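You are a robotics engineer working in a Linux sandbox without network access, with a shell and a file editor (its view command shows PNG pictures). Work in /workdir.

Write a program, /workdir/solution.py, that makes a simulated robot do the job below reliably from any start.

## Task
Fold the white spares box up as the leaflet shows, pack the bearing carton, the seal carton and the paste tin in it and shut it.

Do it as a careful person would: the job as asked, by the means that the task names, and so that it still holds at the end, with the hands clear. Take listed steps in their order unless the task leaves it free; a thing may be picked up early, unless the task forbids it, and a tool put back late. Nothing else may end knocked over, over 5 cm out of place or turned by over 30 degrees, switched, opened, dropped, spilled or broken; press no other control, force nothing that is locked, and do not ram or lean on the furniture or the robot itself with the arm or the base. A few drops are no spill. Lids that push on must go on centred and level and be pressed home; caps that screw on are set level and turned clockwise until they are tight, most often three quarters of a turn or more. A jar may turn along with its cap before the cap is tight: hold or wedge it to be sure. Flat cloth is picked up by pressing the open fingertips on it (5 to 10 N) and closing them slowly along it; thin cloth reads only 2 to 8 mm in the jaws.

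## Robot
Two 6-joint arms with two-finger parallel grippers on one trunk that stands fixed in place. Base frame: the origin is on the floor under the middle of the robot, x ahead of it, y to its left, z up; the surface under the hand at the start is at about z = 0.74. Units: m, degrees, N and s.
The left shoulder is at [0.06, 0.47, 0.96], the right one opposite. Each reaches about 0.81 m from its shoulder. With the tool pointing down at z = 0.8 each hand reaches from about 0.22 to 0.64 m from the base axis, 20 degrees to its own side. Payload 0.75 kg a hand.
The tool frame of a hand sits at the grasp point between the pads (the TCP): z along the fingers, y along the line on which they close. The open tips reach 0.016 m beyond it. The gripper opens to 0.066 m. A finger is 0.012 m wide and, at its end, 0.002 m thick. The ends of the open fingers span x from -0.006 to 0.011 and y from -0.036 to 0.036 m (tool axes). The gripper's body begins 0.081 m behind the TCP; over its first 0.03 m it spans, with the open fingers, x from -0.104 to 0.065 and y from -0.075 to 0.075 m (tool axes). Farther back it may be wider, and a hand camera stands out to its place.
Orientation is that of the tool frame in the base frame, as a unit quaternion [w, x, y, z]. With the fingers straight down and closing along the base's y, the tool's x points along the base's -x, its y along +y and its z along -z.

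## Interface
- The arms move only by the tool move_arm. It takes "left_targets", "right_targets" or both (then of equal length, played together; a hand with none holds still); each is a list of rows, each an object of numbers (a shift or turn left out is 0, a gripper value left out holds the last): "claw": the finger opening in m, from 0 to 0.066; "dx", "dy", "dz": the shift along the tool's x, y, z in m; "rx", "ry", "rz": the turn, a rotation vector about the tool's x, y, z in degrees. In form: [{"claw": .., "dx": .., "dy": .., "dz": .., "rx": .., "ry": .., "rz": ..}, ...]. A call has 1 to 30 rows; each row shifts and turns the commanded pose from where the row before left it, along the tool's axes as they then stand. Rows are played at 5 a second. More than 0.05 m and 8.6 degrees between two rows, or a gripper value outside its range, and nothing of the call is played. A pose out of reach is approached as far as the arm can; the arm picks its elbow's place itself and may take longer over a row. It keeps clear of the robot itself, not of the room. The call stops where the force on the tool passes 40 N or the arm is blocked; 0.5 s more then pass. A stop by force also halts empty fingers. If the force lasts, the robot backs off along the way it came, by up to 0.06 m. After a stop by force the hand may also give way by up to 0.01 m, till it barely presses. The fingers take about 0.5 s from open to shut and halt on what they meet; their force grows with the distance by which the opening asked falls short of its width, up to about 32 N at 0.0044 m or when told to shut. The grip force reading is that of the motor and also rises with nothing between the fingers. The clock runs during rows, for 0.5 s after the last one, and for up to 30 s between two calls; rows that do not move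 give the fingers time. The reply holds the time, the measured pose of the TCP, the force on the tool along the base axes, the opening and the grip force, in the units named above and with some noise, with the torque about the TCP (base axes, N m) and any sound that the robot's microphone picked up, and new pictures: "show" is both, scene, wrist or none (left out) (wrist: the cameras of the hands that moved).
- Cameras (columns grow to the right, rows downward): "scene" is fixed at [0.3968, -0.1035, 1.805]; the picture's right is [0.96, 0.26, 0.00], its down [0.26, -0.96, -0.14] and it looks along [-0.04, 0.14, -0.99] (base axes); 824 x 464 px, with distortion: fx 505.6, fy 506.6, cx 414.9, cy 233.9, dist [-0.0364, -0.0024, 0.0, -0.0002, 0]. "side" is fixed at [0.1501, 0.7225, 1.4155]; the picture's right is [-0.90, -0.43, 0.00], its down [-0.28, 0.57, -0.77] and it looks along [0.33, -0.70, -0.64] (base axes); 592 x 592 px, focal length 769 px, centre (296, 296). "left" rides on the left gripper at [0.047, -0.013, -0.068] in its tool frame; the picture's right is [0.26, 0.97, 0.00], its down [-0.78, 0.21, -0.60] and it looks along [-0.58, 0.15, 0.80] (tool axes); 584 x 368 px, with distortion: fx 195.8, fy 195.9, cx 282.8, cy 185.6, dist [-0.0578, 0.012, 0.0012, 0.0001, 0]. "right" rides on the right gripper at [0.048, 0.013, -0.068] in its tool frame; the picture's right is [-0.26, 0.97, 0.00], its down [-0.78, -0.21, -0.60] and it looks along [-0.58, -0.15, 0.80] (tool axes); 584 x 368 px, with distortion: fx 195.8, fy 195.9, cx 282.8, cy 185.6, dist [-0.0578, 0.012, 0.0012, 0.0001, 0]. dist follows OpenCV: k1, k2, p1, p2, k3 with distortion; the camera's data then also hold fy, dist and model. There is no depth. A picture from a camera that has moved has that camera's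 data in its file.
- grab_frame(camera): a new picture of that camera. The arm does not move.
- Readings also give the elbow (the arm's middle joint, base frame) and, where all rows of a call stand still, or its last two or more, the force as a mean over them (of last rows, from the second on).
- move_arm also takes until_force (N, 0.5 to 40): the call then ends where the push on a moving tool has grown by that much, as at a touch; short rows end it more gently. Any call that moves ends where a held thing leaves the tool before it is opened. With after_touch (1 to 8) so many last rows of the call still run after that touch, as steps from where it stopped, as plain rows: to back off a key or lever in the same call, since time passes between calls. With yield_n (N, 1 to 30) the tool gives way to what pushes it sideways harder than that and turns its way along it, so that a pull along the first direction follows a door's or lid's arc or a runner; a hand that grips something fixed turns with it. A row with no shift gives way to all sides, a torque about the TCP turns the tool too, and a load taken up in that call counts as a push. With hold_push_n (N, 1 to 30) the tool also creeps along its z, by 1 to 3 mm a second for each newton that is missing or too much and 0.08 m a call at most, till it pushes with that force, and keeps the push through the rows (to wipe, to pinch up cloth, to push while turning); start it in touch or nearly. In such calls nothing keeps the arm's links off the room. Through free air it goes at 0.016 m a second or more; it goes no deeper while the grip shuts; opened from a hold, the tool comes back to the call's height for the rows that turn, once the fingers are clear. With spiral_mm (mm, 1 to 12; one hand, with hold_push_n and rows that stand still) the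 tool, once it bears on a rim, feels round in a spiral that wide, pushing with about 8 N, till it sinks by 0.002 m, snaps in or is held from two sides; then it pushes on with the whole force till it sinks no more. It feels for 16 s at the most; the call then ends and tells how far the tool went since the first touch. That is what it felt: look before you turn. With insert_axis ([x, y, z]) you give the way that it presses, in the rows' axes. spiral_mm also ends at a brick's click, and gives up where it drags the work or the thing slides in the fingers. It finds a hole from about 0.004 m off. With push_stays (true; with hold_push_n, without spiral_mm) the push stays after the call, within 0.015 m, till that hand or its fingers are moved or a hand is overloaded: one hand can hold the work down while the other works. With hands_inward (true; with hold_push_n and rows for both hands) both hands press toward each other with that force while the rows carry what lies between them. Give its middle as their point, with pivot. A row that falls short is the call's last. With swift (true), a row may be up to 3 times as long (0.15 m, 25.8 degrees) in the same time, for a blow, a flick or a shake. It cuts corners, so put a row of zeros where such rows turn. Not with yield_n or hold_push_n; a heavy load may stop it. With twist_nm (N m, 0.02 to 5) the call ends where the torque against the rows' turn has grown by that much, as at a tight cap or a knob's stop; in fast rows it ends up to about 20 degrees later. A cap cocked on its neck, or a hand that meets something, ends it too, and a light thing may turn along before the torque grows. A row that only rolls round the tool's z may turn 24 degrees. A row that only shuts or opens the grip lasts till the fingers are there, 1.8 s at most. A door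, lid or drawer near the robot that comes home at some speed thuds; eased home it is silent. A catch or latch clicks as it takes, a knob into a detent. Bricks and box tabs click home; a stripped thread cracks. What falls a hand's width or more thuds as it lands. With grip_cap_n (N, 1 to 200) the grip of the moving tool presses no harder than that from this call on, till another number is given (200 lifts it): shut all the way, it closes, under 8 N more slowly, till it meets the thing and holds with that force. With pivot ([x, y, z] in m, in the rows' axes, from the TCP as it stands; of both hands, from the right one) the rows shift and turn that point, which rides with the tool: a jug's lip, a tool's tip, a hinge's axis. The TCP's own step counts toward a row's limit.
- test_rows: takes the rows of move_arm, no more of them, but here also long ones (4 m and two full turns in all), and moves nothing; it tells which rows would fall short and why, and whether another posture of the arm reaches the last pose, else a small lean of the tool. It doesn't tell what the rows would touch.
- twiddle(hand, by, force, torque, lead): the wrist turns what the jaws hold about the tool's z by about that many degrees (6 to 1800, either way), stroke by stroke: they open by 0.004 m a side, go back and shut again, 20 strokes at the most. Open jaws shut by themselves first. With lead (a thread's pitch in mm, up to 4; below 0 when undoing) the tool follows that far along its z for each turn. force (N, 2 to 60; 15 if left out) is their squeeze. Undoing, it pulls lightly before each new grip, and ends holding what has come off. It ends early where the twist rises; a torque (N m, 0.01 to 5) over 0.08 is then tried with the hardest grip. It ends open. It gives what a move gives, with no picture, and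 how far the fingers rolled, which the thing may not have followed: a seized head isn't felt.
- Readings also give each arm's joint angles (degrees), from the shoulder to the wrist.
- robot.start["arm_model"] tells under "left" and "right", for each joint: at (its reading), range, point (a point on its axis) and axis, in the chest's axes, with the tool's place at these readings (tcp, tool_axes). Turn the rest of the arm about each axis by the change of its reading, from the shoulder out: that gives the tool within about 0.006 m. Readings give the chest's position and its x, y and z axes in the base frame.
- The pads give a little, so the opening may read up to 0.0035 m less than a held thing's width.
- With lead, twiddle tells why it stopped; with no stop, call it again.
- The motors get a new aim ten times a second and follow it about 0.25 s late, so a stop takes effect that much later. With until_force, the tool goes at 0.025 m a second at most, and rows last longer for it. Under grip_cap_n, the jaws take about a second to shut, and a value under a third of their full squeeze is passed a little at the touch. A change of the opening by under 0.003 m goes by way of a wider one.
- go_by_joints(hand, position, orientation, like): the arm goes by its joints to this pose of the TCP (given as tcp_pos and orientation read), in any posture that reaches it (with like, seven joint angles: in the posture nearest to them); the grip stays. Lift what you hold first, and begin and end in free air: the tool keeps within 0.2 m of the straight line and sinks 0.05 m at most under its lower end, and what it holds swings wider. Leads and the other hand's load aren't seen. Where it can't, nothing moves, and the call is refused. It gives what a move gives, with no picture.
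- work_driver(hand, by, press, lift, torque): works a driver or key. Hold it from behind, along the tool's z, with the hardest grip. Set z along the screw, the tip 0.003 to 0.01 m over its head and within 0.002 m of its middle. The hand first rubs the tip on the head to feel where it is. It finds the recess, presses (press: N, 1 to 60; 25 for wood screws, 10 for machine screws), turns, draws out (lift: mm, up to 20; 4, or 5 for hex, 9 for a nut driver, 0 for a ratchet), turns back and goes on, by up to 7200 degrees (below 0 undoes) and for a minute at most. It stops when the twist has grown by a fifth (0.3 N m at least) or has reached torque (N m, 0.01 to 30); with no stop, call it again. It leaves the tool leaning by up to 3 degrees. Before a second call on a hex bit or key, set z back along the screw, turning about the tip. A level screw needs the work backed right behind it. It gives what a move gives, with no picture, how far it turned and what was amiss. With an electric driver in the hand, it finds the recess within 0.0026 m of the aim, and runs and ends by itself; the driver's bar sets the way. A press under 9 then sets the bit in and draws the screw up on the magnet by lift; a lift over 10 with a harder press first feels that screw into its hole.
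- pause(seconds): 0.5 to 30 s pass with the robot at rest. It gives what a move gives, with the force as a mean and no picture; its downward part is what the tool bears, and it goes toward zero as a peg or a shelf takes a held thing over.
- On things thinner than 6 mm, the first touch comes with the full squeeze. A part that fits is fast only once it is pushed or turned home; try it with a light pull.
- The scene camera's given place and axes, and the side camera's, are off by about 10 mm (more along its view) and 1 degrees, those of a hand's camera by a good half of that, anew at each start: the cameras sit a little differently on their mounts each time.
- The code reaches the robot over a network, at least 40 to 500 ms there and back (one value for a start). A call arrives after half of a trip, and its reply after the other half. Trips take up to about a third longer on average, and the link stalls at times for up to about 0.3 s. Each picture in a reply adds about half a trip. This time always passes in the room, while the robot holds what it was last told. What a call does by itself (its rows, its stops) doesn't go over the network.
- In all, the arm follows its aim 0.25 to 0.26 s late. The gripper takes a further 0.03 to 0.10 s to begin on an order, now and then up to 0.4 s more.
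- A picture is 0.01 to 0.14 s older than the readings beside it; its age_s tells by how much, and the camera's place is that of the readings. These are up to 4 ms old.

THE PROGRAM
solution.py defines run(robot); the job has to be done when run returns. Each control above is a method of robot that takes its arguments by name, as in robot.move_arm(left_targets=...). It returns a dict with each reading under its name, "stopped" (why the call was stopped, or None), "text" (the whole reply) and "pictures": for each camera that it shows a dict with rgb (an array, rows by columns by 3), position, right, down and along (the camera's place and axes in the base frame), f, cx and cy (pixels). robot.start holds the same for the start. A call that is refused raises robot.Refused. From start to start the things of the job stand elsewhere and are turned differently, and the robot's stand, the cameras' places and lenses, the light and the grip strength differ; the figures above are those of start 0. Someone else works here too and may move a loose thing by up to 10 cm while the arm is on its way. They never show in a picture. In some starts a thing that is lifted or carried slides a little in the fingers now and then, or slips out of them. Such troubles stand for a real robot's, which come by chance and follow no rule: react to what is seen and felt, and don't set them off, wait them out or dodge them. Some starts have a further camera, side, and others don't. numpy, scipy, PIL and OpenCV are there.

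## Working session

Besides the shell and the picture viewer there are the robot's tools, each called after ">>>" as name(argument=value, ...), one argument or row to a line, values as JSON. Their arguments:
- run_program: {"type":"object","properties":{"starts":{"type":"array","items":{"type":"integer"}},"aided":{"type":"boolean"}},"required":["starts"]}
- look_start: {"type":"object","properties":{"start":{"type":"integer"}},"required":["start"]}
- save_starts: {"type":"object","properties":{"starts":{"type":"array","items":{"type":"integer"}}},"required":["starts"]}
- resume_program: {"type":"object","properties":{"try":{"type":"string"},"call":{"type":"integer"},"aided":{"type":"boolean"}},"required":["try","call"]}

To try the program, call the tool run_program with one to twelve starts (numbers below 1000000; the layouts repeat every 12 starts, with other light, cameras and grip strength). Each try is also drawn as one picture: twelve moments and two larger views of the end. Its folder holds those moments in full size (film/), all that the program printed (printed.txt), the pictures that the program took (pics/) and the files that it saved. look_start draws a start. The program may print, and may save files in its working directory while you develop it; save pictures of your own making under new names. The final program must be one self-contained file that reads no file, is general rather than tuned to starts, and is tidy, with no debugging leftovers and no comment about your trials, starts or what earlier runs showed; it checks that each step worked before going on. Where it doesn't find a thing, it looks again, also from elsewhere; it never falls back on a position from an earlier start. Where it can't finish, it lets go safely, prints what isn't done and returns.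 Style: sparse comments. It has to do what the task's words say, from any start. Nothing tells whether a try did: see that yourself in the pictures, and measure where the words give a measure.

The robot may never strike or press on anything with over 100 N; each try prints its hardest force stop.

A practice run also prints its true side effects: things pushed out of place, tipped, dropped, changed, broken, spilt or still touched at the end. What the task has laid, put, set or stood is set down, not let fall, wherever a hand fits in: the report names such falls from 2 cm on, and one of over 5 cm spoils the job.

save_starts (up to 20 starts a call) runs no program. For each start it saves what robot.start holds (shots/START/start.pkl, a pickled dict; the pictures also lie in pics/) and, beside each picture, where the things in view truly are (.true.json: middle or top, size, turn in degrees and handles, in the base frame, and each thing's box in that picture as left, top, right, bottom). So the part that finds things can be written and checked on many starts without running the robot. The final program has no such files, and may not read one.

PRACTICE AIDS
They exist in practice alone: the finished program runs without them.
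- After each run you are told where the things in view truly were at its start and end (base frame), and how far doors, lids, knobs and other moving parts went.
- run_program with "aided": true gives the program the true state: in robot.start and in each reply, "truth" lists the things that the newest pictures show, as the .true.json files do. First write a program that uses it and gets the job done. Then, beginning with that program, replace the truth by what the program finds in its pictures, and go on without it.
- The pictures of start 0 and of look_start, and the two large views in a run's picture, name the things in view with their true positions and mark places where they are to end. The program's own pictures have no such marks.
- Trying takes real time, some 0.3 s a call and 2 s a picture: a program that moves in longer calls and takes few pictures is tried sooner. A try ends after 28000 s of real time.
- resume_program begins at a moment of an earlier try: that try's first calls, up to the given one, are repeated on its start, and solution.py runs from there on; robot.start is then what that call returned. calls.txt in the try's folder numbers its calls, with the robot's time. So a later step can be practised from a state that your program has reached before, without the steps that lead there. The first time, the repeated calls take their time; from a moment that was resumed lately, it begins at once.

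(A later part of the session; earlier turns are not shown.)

```bash
cd /workdir && ls && wc -l src/*.py
```

```text
dev
my
pics
runs
shots
solution.py
src
src_045
src_048
src_050
src_051
src_054
src_056
start0
   105 src/a_geom.py
   164 src/b_arm.py
   101 src/bb_box.py
   246 src/c_see.py
   204 src/cc_scene.py
   214 src/cd_track.py
   130 src/d_move.py
   178 src/e_plan.py
    87 src/ee_watch.py
   292 src/f_fold.py
   115 src/g_lid.py
   182 src/h_pack.py
   287 src/j_job.py
  2305 total
```

```bash
cd /workdir && dev/a -r 056 | head -250
```

```text
== /workdir/runs/056_start104
 [133] right hand out of reach, approached as far as the arm can: row 1 (row 1: the arm can't take that pose from this posture; short by 0.0 m and 3.0 degrees)
 [155] stopped in row 2 (right hand): the force on the tool passed its limit at 40 N (the readings are from after the stop)
156 TROUBLE no side is up (an arm was stopped in row 2 (right hand): the force on the tool passed its limit at 40 N) 0.00 ; => 395,-274,-34 Sn14 0.88/102 #166 
348 side- L 162 => 380,-168,-24 Sn78 0.68/76 !!TRUE 0,-1,0 Efn-22 Ebn-22 #370 
644 TROUBLE the front wall is not locked (no arm can get at the front wall) 0.00 ; => 397,-181,-23 0.82/115 #650 
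1051 lid R 0,0,1 => 420,-95,-10 B50 L20 0.75/128 !!TRUE 0,0,-1 B38 L35 #1099 => 420,-95,-11 0.74/8 !!TRUE 1,0,-1 B38 L35 #1105 
1105 slide R 420,-125,-11 => 418,-125,-11 0.76/92 !!TRUE -1,-1,-1 B37 L35 #1123 
1152 paste tin 0.88 411,-164,0 err 0,-3,0; => 419,-125,-11 0.77/268 !!TRUE 0,-1,-1 B37 L35 #1159 
1166 TROUBLE the seal carton is not packed (the seal carton is not where it was) 0.00 ; => 419,-125,-11 0.76/276 !!TRUE 0,-1,-1 B37 L35 Wf94 #1176 
 [1189] right hand out of reach, approached as far as the arm can: row 18 (row 18: the arm would meet the robot's body; short by 0.007 m and 1.0 degrees)
 [1190] right hand out of reach, approached as far as the arm can: row 1 (row 1: the arm would meet the robot's body; short by 0.011 m and 1.0 degrees)
 [1193] stopped in row 4 (right hand): the force on the tool passed its limit at 47 N (the readings are from after the stop)
1194 TROUBLE the seal carton is not packed (an arm was stopped in row 4 (right hand): the force on the tool passed its limit at 47 N) 0.00 ; => 419,-125,-11 0.76/279 !!TRUE 0,-2,0 B37 L35 Wf94 #1205 
1230 seal carton 0.83 391,-100,351 err 3,-2,1; => 419,-126,-11 0.78/273 !!TRUE 0,-2,-1 B36 L35 Wf94 #1237 
1261 bearing carton 0.85 467,-120,170 err 3,-3,0; => 419,-126,-11 0.79/273 !!TRUE 0,-1,-1 B36 L35 Wf94 #1268 
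1268 lid R 0 => 415,-124,-10 B93 L89 0.69/19 !!TRUE 0,-7,0 L95 Wf94 #1319 
== /workdir/runs/056_start116
 [136] right hand out of reach, approached as far as the arm can: row 1 (row 1: the arm can't take that pose from this posture; short by 0.0 m and 3.0 degrees)
154 TROUBLE the seal carton is in the way (the seal carton is not where it was) 0.00 ; => 388,-273,-34 0.83/400 #162 
 [618] stopped in row 1 (right hand): the held thing left the tool
 [642] stopped in row 19 (left hand): the force on the tool passed its limit at 40 N (the readings are from after the stop)
642 TROUBLE the front wall is not locked (an arm was stopped in row 19 (left hand): the force on the tool passed its limit at 40 N) 0.00 ; => 390,-182,-23 F31 T26 I48 0.58/69 !!TRUE 0,-1,0 F52 I50 #65
653 TROUBLE the front wall is not locked (no arm can get at the front wall) 0.00 ; => 390,-182,-23 F51 T41 I73 0.77/30 !!TRUE 0,-1,0 I50 #659 
919 TROUBLE the lid flap is not up (no arm can get at the tuck) 0.00 ; => 429,-119,-10 0.72/87 #927 
 [977] stopped in row 2 (right hand): the held thing left the tool
1051 TROUBLE the back wall is flat (no arm can get at the back wall) 0.00 ; => 419,-120,-10 0.60/203 #1057 
FAILED fold_lid: there is no place where the arms can get at the box n=1057 t=2114 real=1996 cpu=199 Sn89 Sf89 Efn90 Eff90 Ebn90 Ebf88 F89 T89 I90 L22 Wn92 Wf94 K68
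== /workdir/runs/056_start119
330 side+ R 166 => 351,-160,-27 Sf93 Eff-39 0.58/101 !!TRUE 0,-1,0 Ebf-43 #360 
584 TROUBLE the inner wall is flat (no arm can get at the inner) 0.00 ; => 379,-161,-27 0.75/99 #592 
FAILED fold_front: the inner wall is flat (no arm can get at the inner) n=703 t=1467 real=1121 cpu=73 Sn89 Sf88 Efn90 Eff91 Ebn92 Ebf91 T4
== /workdir/runs/056_start128
 [155] stopped in row 3 (right hand): the force on the tool passed its limit at 40 N (the readings are from after the stop)
156 TROUBLE no side is up (an arm was stopped in row 3 (right hand): the force on the tool passed its limit at 40 N) 0.00 ; => 392,-274,-34 Sn12 0.89/70 #165 
185 slide R 390,-160,-20 => 396,-164,-21 0.88/38 !!TRUE 0,0,0 Sn32 #203 l 6 0.89 0,0,0; r 7 0.89 0,0,0; 
608 TROUBLE the front wall is not locked (no arm can get at the front wall) 0.00 ; => 378,-189,-20 0.84/117 #614 
 [642] stopped in row 5 (left hand): the force on the tool passed its limit at 40 N (the readings are from after the stop)
642 TROUBLE the front wall is not locked (an arm was stopped in row 5 (left hand): the force on the tool passed its limit at 40 N) 0.00 ; => 398,-164,-18 Efn90 Eff90 F90 T88 I91 0.73/0 !!TRUE 0,-1,0 F
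676 top R 78 => 398,-165,-18 0.73/0 !!TRUE 0,-1,0 F50 I24 => 399,-165,-18 F46 T37 I68 0.77/0 !!TRUE 0,-1,0 F50 I24 => 399,-165,-18 F90 T88 I91 0.72/0 !!TRUE 0,-2,0 F50 I24 #710 
713 top R 78 => 398,-165,-18 0.72/0 !!TRUE 0,-1,0 F50 I24 => 398,-165,-18 F46 T37 I68 0.77/0 !!TRUE 0,-1,0 F50 I24 => 399,-165,-18 F90 T88 I91 0.72/0 !!TRUE 0,-2,0 F50 I24 #746 
833 slide R 425,-120,-10 => 425,-115,-10 0.67/116 !!TRUE -1,-2,0 F48 I24 #848 
848 wing- R -10,10,1 8 33,47,43 => 431,-116,-11 Wn1 0.67/62 !!TRUE -1,-1,0 F48 #868 
868 wing- R -10,10,1 8 33,47,43 => 442,-118,-11 Wn14 0.66/57 !!TRUE -1,-1,0 F48 #888 
888 wing- R -10,10,-1 23 47,42,93 => 452,-118,-10 Wn41 0.65/50 !!TRUE -1,-2,0 F48 #908 
930 slide R 425,-120,-10 => 423,-120,-10 0.64/115 !!TRUE -1,-2,0 F48 I24 #946 
 [998] stopped in row 2 (right hand): the held thing left the tool
1055 seal carton 0.90 260,-150,117 err 2,-3,1; => 435,-100,-9 0.66/284 !!TRUE -1,-2,0 F47 I24 #1061 
1061 lid R 0 => 435,-99,-9 0.60/179 !!TRUE -1,-2,0 F47 I24 #1086 
1086 slide R 420,-125,-11 => 418,-124,-10 0.61/113 !!TRUE -1,-2,0 F47 I24 #1102 
1102 lid R 0,10,1 => 423,-124,-9 B33 L45 0.62/137 !!TRUE 0,-3,0 F47 I24 B39 L37 #1152 => 422,-123,-9 0.61/0 !!TRUE -1,-3,0 F47 I24 L37 => 423,-123,-9 0.63/0 !!TRUE 0,-2,0 F47 I24 L37 => 423,-123,-10 0
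1212 paste tin 0.86 417,-157,0 err -1,-3,0; => 422,-123,-9 0.63/254 !!TRUE -1,-3,0 I24 #1219 
1243 seal carton 0.83 391,-100,171 err 0,-2,1; => 422,-123,-9 0.62/255 !!TRUE -1,-3,0 I24 #1250 
1276 bearing carton 0.85 469,-108,173 err 3,-2,1; => 423,-122,-9 0.63/257 !!TRUE -1,-2,0 I24 #1283 
1283 lid R 0 => 423,-122,-9 0.32/0 !!TRUE 12,-32,4 F40 I24 B52 L50 K78 => 428,-24,-14 B9 L70 0.52/0 !!TRUE 17,66,0 F40 I24 B52 L50 K78 => 428,-24,-14 B0 L77 0.43/0 !!TRUE 16,65,0 F40 I24 B52 L50 K78 #
1354 slide R 420,-125,-11: !!PEEK True -17,-67,0 o2 e-1,1,1 F11 | => 418,-125,-7 0.45/0 !!TRUE 10,64,2 Efn83 F39 I24 B49 L48 K78 => 418,-130,-8 0.57/0 !!TRUE 10,60,1 Efn83 F39 I24 B49 L48 K78 => 416,-
1390 lid R 0: !!PEEK True -9,-55,0 Sn87 T1 I23 B90 L46 Wn90 K78 b6,3,0 o62 e1,3,1 F8 | b3,4,-1 o62 e0,4,5 F7 | I26 L70 K75 o62 e1,-1,1 F4 | o0 e1,1,-3 F14 | Efn103 Eff103 Ebn95 F91 T6 I22 L68 K89 b5,-
 [1425] stopped in row 3 (right hand): the force on the tool passed its limit at 40 N (the readings are from after the stop)
1425 TROUBLE the lid is not shut (an arm was stopped in row 3 (right hand): the force on the tool passed its limit at 40 N) 0.00 ; => 432,-92,-13 B19 L70 0.63/0 !!TRUE 8,44,-1 I24 B52 L49 K60 => 433,-
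1453 slide R 420,-125,-11: !!PEEK True -9,-44,0 o2 e0,0,-1 F12 | => 415,-154,-10 L78 0.58/65 !!TRUE 4,15,0 F50 I24 B47 L46 K61 #1470 
1470 slide R 420,-125,-11: !!PEEK True -5,-15,-1 o2 e1,0,0 F10 | => 426,-95,-12 0.45/67 !!TRUE 8,42,-1 F50 I24 B19 L53 K75 => 425,-98,-12 0.44/102 !!TRUE 7,38,-1 F50 I24 B19 L53 K75 => 425,-97,-12 L74
1512 TROUBLE the box is not within reach (MOVED) 0.00 ; => 410,-174,-11 0.41/64 !!TRUE -7,-38,0 F50 I24 B19 L53 K75 => 410,-173,-11 0.42/107 !!TRUE -7,-36,0 F50 I24 B19 L53 => 410,-172,-10 0.45/137 !!
1538 slide R 420,-125,-11: !!PEEK True 7,35,0 o2 e0,1,-1 F10 | => 420,-125,-11 0.35/68 !!TRUE -6,-34,0 F50 I24 L51 => 420,-125,-11 0.31/105 !!TRUE -6,-34,0 F50 I24 L51 => 420,-125,-11 0.30/158 !!TRUE 
FAILED close: the box cannot be made out n=1575 t=3023 real=2666 cpu=180 Sn88 Sf87 Efn91 Eff92 Ebn93 Ebf92 F50 I23 B12 L51 Wn90 Wf93 K75
== /workdir/runs/056_start131
 [171] right hand out of reach, approached as far as the arm can: row 6 (row 6: the arm would meet the robot's body; short by 0.01 m and 0.0 degrees)
 [172] right hand out of reach, approached as far as the arm can: row 1 (row 1: the arm would meet the robot's body; short by 0.01 m and 0.0 degrees)
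 [174] right hand out of reach, approached as far as the arm can: row 1 (row 1: the arm would meet the robot's body; short by 0.003 m and 0.0 degrees)
298 side- L 162 => 360,-160,-32 Sn79 0.62/89 !!TRUE 0,-1,0 Efn-28 Ebn-30 #321 
 [647] stopped in row 1 (left hand): the held thing left the tool
 [648] stopped (left hand): the held thing left the tool
 [649] stopped (left hand): the held thing left the tool
 [728] stopped in row 1 (right hand): the held thing left the tool
 [961] stopped in row 2 (right hand): the held thing left the tool
1017 lid R 0,0,1 => 443,-106,-8 B37 L45 0.77/118 !!TRUE 0,-1,0 L38 #1064 => 443,-104,-8 0.80/0 !!TRUE 0,1,0 L38 => 443,-104,-8 0.81/15 #1078 
1078 slide R 420,-125,-11 => 420,-128,-11 0.50/113 !!TRUE -1,-2,0 L37 => 420,-128,-11 0.50/186 !!TRUE -1,-2,0 L37 => 420,-128,-11 0.50/251 !!TRUE -1,-1,0 L37 #1115 
1139 paste tin 0.88 414,-161,0 err -2,-1,0; => 421,-127,-11 0.51/207 !!TRUE -1,-1,0 L37 => 420,-129,-11 0.51/327 !!TRUE -1,-3,0 L37 => 420,-129,-11 0.52/452 !!TRUE -1,-3,0 L37 #1164 
1189 seal carton 0.86 389,-104,348 err -1,-2,-1; => 421,-128,-11 0.52/206 !!TRUE -1,-2,0 L37 => 421,-127,-11 0.52/332 !!TRUE -1,-1,0 L37 Wf91 => 420,-127,-11 0.53/458 !!TRUE -1,-1,0 L37 Wf91 #1214 
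1240 bearing carton 0.87 464,-118,170 err 0,0,0; => 421,-127,-11 0.52/208 !!TRUE -1,-1,0 L37 Wf91 => 421,-127,-11 0.53/343 !!TRUE -1,-1,0 L37 Wf91 => 421,-127,-11 0.53/464 !!TRUE -1,-1,0 L37 Wf91 #126
1265 lid R 0 => 420,-123,-10 B93 L89 0.70/15 !!TRUE -1,-6,1 L95 Wf91 #1318 
== /workdir/runs/056_start140
 [199] stopped in row 2 (right hand): the held thing left the tool
366 side- L 162 => 367,-157,-23 Sn80 0.67/87 !!TRUE 0,-1,0 Efn-29 #389 
 [676] stopped in row 19 (left hand): the held thing left the tool
 [844] stopped in row 3 (right hand): the held thing left the tool
 [944] stopped in row 2 (right hand): the held thing left the tool
1000 lid R 0,0,1 => 425,-94,-9 B36 L43 0.67/143 !!TRUE 1,5,0 L38 #1048 => 425,-94,-9 0.67/0 !!TRUE 2,5,0 => 425,-94,-9 0.68/0 !!TRUE 1,5,0 => 425,-94,-9 0.67/0 !!TRUE 1,5,0 Ebf89 #1074 
1074 slide R 420,-125,-11: !!PEEK True -1,-5,0 o2 e0,-1,1 F12 | => 421,-129,-11 Ebf87 0.79/135 #1095 
1190 lid R 0 => 418,-129,-11 B94 L89 0.67/13 !!TRUE 0,-7,0 L94 #1241 
== /workdir/runs/056_start143
312 side- L 162 => 371,-159,-29 Sn78 0.66/77 !!TRUE 0,0,0 Efn-27 Ebn-26 #335 
486 TROUBLE an ear is not in (no arm can get at the back ear-) 0.00 ; => 375,-160,-27 0.75/22 #492 
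 [658] stopped in row 4 (left hand): the held thing left the tool
 [660] stopped (left hand): the held thing left the tool
 [939] stopped in row 2 (right hand): the held thing left the tool
1041 lid R 0,0,-1 => 432,-117,-6 B45 0.70/119 #1087 => 432,-115,-6 0.69/0 !!TRUE 0,3,0 => 432,-115,-5 0.70/0 !!TRUE 0,3,0 => 432,-115,-6 0.70/0 !!TRUE 0,3,0 #1109 
1109 slide R 420,-125,-11 => 417,-126,-12 0.50/70 !!TRUE 0,1,0 B33 => 414,-144,-11 0.51/112 !!TRUE -4,-16,0 B33 => 416,-134,-11 B37 0.74/152 !!TRUE -1,-6,0 #1148 
1253 lid R 0 => 419,-119,-11 B93 L89 0.69/14 !!TRUE -1,-6,0 L95 #1304 
== /workdir/runs/056_start152
606 TROUBLE the front wall is not locked (no arm can get at the front wall) 0.00 ; => 397,-180,-23 0.82/110 #612 
 [703] stopped in row 3 (right hand): the held thing left the tool
971 lid R 0,0,1 => 421,-111,-9 B36 0.78/103 !!TRUE 1,-2,0 L34 #1018 => 421,-109,-9 0.74/9 #1024 
1065 TROUBLE the seal carton is not packed (the seal carton is not where it was) 0.00 ; => 421,-111,-9 0.77/209 #1074 
1080 TROUBLE the seal carton is not packed (no arm can take the seal carton there) 0.00 ; => 421,-111,-9 0.77/205 #1087 
1093 TROUBLE the seal carton is not packed (no arm can take the seal carton there) 0.00 ; => 421,-111,-9 0.77/205 #1100 
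1106 TROUBLE the seal carton is not packed (no arm can take the seal carton there) 0.00 ; => 421,-111,-9 0.77/212 #1113 
1119 TROUBLE the seal carton is not packed (no arm can take the seal carton there) 0.00 ; => 421,-111,-9 0.77/203 #1126 
1132 TROUBLE the seal carton is not packed (no arm can take the seal carton there) 0.00 ; => 421,-111,-9 0.77/211 #1139 
FAILED pack_all: the seal carton is not packed (no arm can take the seal carton there) n=1139 t=2156 real=1910 cpu=139 Sn89 Sf89 Efn90 Eff90 Ebn91 Ebf90 F89 T86 I93 B39 L34 Wn90 Wf93 K64
== /workdir/runs/056_start155
288 side- L 162 => 370,-159,-29 Sn76 0.67/74 !!TRUE 0,-1,0 Efn-23 Ebn-23 #311 
480 TROUBLE an ear is not in (no arm can get at the back ear-) 0.00 ; => 374,-163,-28 0.76/3 => 374,-163,-28 0.75/15 #496 
 [640] stopped in row 7 (left hand): the held thing left the tool
 [842] stopped in row 2 (right hand): the held thing left the tool
982 lid R 0,0,1 => 447,-98,-8 B20 L58 0.54/95 !!TRUE 2,7,1 B42 L35 => 446,-98,-10 B59 L11 K67 0.49/110 !!TRUE 2,7,-1 B42 L35 => 446,-101,-9 B37 L39 0.68/277 !!TRUE 2,4,0 L35 #1044 => 446,-99,-9 0.62/0
1070 slide R 420,-125,-11: !!PEEK True -1,-6,0 o2 e0,0,-1 F14 | => 421,-124,-11 0.66/124 !!TRUE 2,5,0 #1087 
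1108 paste tin 0.91 413,-162,0 err -1,-2,0; => 421,-126,-11 0.70/251 !!TRUE 2,3,0 #1115 
 [1171] right hand out of reach, approached as far as the arm can: row 1 (row 1: the arm can't take that pose from this posture; short by 0.0 m and 3.0 degrees)
1182 lid R 0 => 416,-126,-12 B92 0.64/12 !!TRUE 0,-5,0 L95 #1232 
== /workdir/runs/056_start164
114 TROUBLE the paste tin is in the way (no arm can take the paste tin there) 0.00 ; => 384,-269,-33 0.88/394 #120 
123 TROUBLE the paste tin is in the way (no arm can take the paste tin there) 0.00 ; => 384,-269,-33 0.88/392 #129 
132 TROUBLE the paste tin is in the way (no arm can take the paste tin there) 0.00 ; => 384,-269,-33 0.88/393 #138 
141 TROUBLE the paste tin is in the way (no arm can take the paste tin there) 0.00 ; => 384,-269,-33 0.88/392 #147 
FAILED fold_sides: the paste tin is in the way (no arm can take the paste tin there) n=147 t=224 real=189 cpu=23 
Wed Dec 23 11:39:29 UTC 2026
```

```bash
cd /workdir && cat src/j_job.py
```

```text
# ---------------------------------------------------------------- the job

# For each step: where the box lies best for the arms (x, y, yaw) and how far from there will do,
# between the arms or, where the table doesn't reach there, before the right one.
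BENCHES = ({'sides': ((.405, -.035, 3), (.035, .05, 16)), 'ears': ((.382, -.025, 3), (.016, .022, 9)),
            'front': ((.405, -.025, 3), (.022, .022, 8)), 'wing+': ((.42, -.035, 2), (.045, .05, 12)),
            'wing-': ((.425, -.03, 8), (.03, .05, 7)), 'lid': ((.415, -.02, 1), (.025, .035, 7))},
           {'sides': ((.38, -.16, -26), (.025, .025, 8)), 'ears': ((.375, -.175, -26), (.016, .016, 6)),
            'front': ((.376, -.16, -29), (.018, .022, 5)), 'wing+': ((.41, -.14, -15), (.045, .05, 14)),
            'wing-': ((.425, -.13, -10), (.03, .04, 7)), 'lid': ((.42, -.125, -11), (.022, .025, 5))})
RADIANS = np.array([1, 1, np.pi / 180])
FINGER_ROOM = {'sides': list(product((-150, 150), range(-60, 61, 30))), 'ears': [(0, 0)],
               'front': [(x, 215) for x in range(-50, 51, 25)],
               'wing+': [(140, -230), (140, -200)], 'wing-': [(-140, -230), (-140, -200)],
               'lid': [(0, -345), (0, -375)]}
MUST_BEAR = [(-70, -60), (-70, 40), (70, 60), (0, 145), (-70, -260)]
VIEWS = {'left': [(0, 120, 130, 10, 0, -50), (90, 110, 50, 15, 40, 0), (-70, 110, 60, 20, -50, -90),
                  (-60, -60, 50, 40, 0, -130), (80, -60, 50, 40, 0, 30), (60, 60, 70, 30, -30, 100),
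                  (-30, 150, 40, 5, 0, 40)],
         'right': [(0, -150, 130, 10, 0, -50), (90, -260, 50, 15, 40, 0), (-70, -250, 60, 20, -50, -90),
                   (-60, 60, 50, 40, 0, -130), (80, 60, 50, 40, 0, 30), (80, -110, 60, 25, -40, 100),
                   (-60, -110, 40, 5, 0, 40)]}


def flat(points):
    return np.pad(points, ((0, 0), (0, 1))) * MM


class Job(Packer):
    def __init__(self, robot):
        super().__init__(robot)
        self.items, self.wanted, self.angles = spares(), None, {}
        self.firm, self.presses_since_rolling = False, 0

    def look_around(self):
        """The scene camera's pictures, first with both arms out of the way, and a picture from each hand."""
        for arm in self.arms:
            self.jump(arm, withdrawn(arm.hand))
            arm.at_rest = True
        scenes, others = [], []
        for arm in self.arms:
            self.jump(arm, lookout(arm.hand))
            scenes.append(self.look('scene'))
            others.append(self.look(arm.hand))
            self.jump(arm, withdrawn(arm.hand))
        return [self.look('scene')] + scenes, others

    def sight_blank(self):
        for _ in range(2):
            scenes, others = self.look_around()
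            for picture in scenes + others:
                self.place = fit_blank(scenes[0], fit_blank(picture, find_blank(picture)))
                if align(scenes[0], self.place) > .4:
                    self.scene_pose = scenes[0].pose
                    return scenes
        raise Failed('the flat box is nowhere to be seen')

    def survey(self):
        self.take_stock(self.sight_blank())
        for arm in self.arms:
            if norm(self.place[:2] - shoulder(arm.hand)[:2]) < .72:
                self.calibrate(arm)
        self.anchor()
        self.take_stock(self.look_around()[0])
        for item in self.items:
            if item.place is None:
                self.find(item)
                self.table.forget(item)
        self.benches = min(BENCHES, key=lambda benches: norm(benches['sides'][0][:2] - self.place[:2]))

    def take_stock(self, scenes):
        for picture in scenes:
            picture.pose = self.scene_pose
        self.table = Tabletop(scenes, self.place)
        for item in self.items:
            if any(self.spot(item, picture, self.place, .6) for picture in scenes):
                self.table.forget(item)

    def anchor(self):
        """Shifts the frame that the scene camera set so that it agrees with the arms."""
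        bases = [arm.errors[9:11] for arm in self.arms if arm.ready]
        shift = np.mean(bases, 0)
        for xy in bases + [self.place[:2], self.scene_pose[:2, 3]]:
            xy -= shift

    def calibrate(self, arm):
        for _ in range(3):
            views = self.study(arm)
            self.park(arm)
            place, share = find_box(self.scene(), self.place, self.angles)
            self.trace('cal', None, '%s %d' % (arm.hand[0], views), share, place - self.place)
            if share > .5 and not near(place, self.place, .007):
                self.place, _ = measure([self.scene()], place, self.angles, 'floor')
            elif views >= 4:
                arm.ready = True
                return
            arm.errors = np.zeros(21)
            arm.step = Step(arm.tip, WIDE)
        raise Failed(f'the {arm.hand} hand cannot see the blank well enough')

    def study(self, arm):
        """Learns from views of the blank where the fingertips and the hand's camera truly are."""
        B, s = on_table(self.place), SIDE[arm.hand]
        lying = np.all([m * EDGE_POINTS[:, 0] < .087 for m, name in zip((-1, 1), SIDES) if self.rest(name) > 2]
                      + [EDGE_POINTS[:, 2] > 0], 0) | (EDGE_POINTS[:, 1] < -.138)
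        points, along = carry(B, EDGE_POINTS[lying]), EDGE_ALONG[lying] @ B[:3, :3].T
        card = [(T, half + .02) for T, half in self.card()]
        views, finger_views = [], []
        for x, y, z, lean, skew, roll in VIEWS[arm.hand]:
            plans = []
            for more, inward, up, over in product(range(lean, 51, 5), (1, .6, .2), (0, 25, 50), (0, 100, 200)):
                p = carry(B, np.array([x * inward, y - s * over, z + up]) * MM)
                step = Step(pose(aim(bearing(arm, p) + s * skew, more, s * (roll + skew)), p), WIDE)
                plans.append(Plan(more - 30 * inward + up + over, [step]))
            for plan in self.rank(arm, plans, card, card)[:1]:
                self.travel(arm, plan.steps[0])
                self.move(arm, plan.steps * 2)
                picture = self.look(arm.hand)
                if arm.mount is None:
                    arm.mount = inv(forward(arm.hand, arm.q) @ TIP) @ picture.given
                learn(arm, picture, points, along, views, finger_views)
        return len(views)

    def rim(self):
        frames = folded((0, 0, 0), self.angles)
        outlines = [carry(frames[name], flat(outline)) for name, (*_, outline) in PANELS.items()]
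        return np.concatenate([np.linspace(o, np.roll(o, 1, 0), 4, endpoint=False).reshape(-1, 3)
                               for o in outlines]) * [1, 1, 0]

    def in_the_way(self, points):
        """For each spare, whether it is too near to any of the points (second last axis)."""
        loose = [[] if item.place is None or item.packed else [item.block()] for item in self.items]
        return np.array([distance(points + .005 * UP, blocks).min(-1) < .014 for blocks in loose])

    def best_place(self, bench, act=None):
        """Near the bench, with the box well on the table and clear of all that stands there."""
        (x, y, yaw), slack = self.benches[bench]
        offsets = np.array(list(product(np.arange(-.06, .061, .01), np.arange(-.06, .061, .01), range(-15, 16, 3))))
        places = (offsets + [x, y, yaw]) * RADIANS
        frames = np.array([on_table(p) for p in places])

        def spread(points):
            return points @ np.swapaxes(frames[:, :3, :3], 1, 2) + frames[:, None, :3, 3]

        around = spread(np.r_[self.rim(), flat(FINGER_ROOM[bench])])
        cost = (((offsets / slack) ** 2).sum(1) + .4 * self.in_the_way(around).sum(0)
                + (np.maximum(0, .012 - self.table.inside(spread(flat(MUST_BEAR))).min(1)) / .008) ** 2
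                + (np.maximum(0, .012 - self.table.clear(around).min(1)) / .005) ** 2)
        tried = []
        for k in np.argsort(cost):
            if len(tried) < 60 and all(norm((offsets[k] - other) / [.018, .018, 5]) > 1 for other in tried):
                if act is None or all(self.feasible(act, places[k] + [u, v, 0])
                                      for u, v in product((-.005, .005), repeat=2)):
                    return places[k]
                tried.append(offsets[k])
        raise Failed('there is no place where the arms can get at the box')

    def feasible(self, act, place):
        was, self.place, self.rehearsing = self.place, place, True
        try:
            act()
        except (Rehearsed, OutOfReach) as outcome:
            return isinstance(outcome, Rehearsed)
        finally:
            self.place, self.rehearsing = was, False

    def clear_away(self, item, way):
        used = np.any([covered(cells(blank_outline(p))) for p in way], 0)
        for bench, (place, _) in self.benches.items():
            place = place * RADIANS
            used |= covered(cells(blank_outline(place)))
            for u, v in np.int32(cells(carry(on_table(place), flat(FINGER_ROOM[bench])))):
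                used[v, u] = True
        self.put_aside(item, used, self.benches['lid'][0] * RADIANS, .54)

    def achieve(self, what, done, act, part='floor', bench=None, tries=4):
        """Acts and looks, again and again, till a step is done."""
        why, awkward = '', None
        for _ in range(tries):
            if done():
                return
            if bench:
                self.bring(bench, awkward)
            try:
                act()
            except OutOfReach as trouble:
                why, awkward = f' ({trouble})', act
                self.trace('see', None, 'TROUBLE ' + what + why, 0)
            except Stopped as trouble:
                why = f' ({trouble})'
                self.trace('see', None, 'TROUBLE ' + what + why, 0)
                self.back_off()
            self.check(part)
        if not done():
            raise Failed(what + why)

    def check(self, part):
        for _ in range(2):
            try:
                return self.locate(part)
            except Stopped:
                self.back_off()
        self.locate(part)

    def bring(self, bench, act=None):
        """Slides the box to its bench, or near there to where an awkward step can be done, and clears the way first."""
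        place, within = self.best_place(bench, act), (.006, .006, 2) if act else self.benches[bench][1]

        def there():
            return norm((self.place - place) / RADIANS / within, np.inf) < 1 or (act and self.feasible(act, self.place))

        way = np.linspace(self.place, self.place if there() else place, 16)
        points = np.concatenate([carry(on_table(p), self.rim()) for p in way[2:]]
                                + [carry(on_table(way[-1]), flat(FINGER_ROOM[bench]))])
        for k, item in enumerate(self.items):
            self.achieve(f'the {item.name} is in the way', lambda: not self.in_the_way(points)[k],
                         lambda: self.clear_away(item, way))
        if not there():
            name = max(SIDES, key=self.rest) if max(map(self.rest, SIDES)) > 8 else SIDES[int(self.place[0] < .38)]
            self.achieve('no side is up',
                         lambda: self.rest(name) > 52 or self.feasible(lambda: self.slide(place), self.place),
                         lambda: self.raise_side(name), name, tries=10)
            self.achieve('the box is not within reach', there, lambda: self.slide(place), name)

    def raise_side(self, name):
        (self.stroke if self.rest(name) > 11 and self.feasible(lambda: self.stroke(name), self.place)
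         else self.pinch)(name)

    def fold_sides(self):
        self.bring('sides')
        if not all(arm.ready for arm in self.arms):
            for arm in self.arms:
                self.calibrate(arm)
        for name in SIDES[::-1]:
            self.achieve('a side is flat', lambda: self.rest(name) > 11, lambda: self.pinch(name), name, 'sides', 8)
            self.achieve('a side is not up', lambda: self.rest(name) > 82, lambda: self.stroke(name), name, 'sides', 6)

    def fold_ears(self):
        for name in ('front ear+', 'front ear-', 'back ear+', 'back ear-'):
            self.check(name)
            self.achieve('an ear is not in', lambda: self.rest(name) > (80 if 'front' in name else 87),
                         lambda: self.fold_ear(name), name, 'ears', 7)

    def fold_front(self):
        self.achieve('the inner wall is flat', lambda: self.rest('inner') > 3.5,
                     lambda: self.pinch('inner'), 'inner', 'ears', 5)
        self.achieve('the front wall is not locked',
                     lambda: self.rest('front') > 84 and self.clicks + self.presses_since_rolling > 1,
                     self.lock_front, 'front', 'front', 7)

    def fold_lid(self):
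        for name in ('wing+', 'wing-'):
            self.achieve('a lid wing is not up', lambda: self.rest(name) > 91, lambda: self.pinch(name), name, name, 14)
        self.achieve('the lid flap is not up', lambda: self.rest('tuck') > 55,
                     lambda: self.pinch('tuck', 124), 'tuck', 'lid', 10)
        self.bring('lid')
        for item in self.items:
            self.achieve(f'the {item.name} is out of reach', lambda: self.handy(item), lambda: self.fetch(item))
        self.achieve('the lid is flat', lambda: self.lid_slope() > 10, self.lift_lid, 'lid', 'lid')
        self.achieve('the back wall is flat', lambda: self.lid_slope() > 60, self.raise_back, 'lid', 'lid')
        self.check('front')
        self.fold_front()

    def pack_all(self):
        for item in self.items[::-1]:
            self.achieve(f'the {item.name} is not packed', lambda: item.packed, lambda: self.pack(item),
                         bench='lid', tries=6)

    def close(self):
        self.achieve('the lid is not shut', lambda: self.rest('back') > 76 and self.lid_slope() > 174, self.shut, 'lid',
                     'lid')


def run(robot):
    job = Job(robot)
    steps = {'finding the things': job.survey, 'folding the sides up': job.fold_sides,
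             'turning the ears in': job.fold_ears,
             'locking the front wall': job.fold_front, 'folding the lid': job.fold_lid,
             'packing the spares': job.pack_all,
             'shutting the box': job.close}
    for k, step in enumerate(steps.values()):
        try:
            step()
        except (Failed, robot.Refused, ValueError, cv2.error) as trouble:
            job.leave()
            print(f'Not done: {", ".join(list(steps)[k:])}. Reason: {trouble}.')
            return
```

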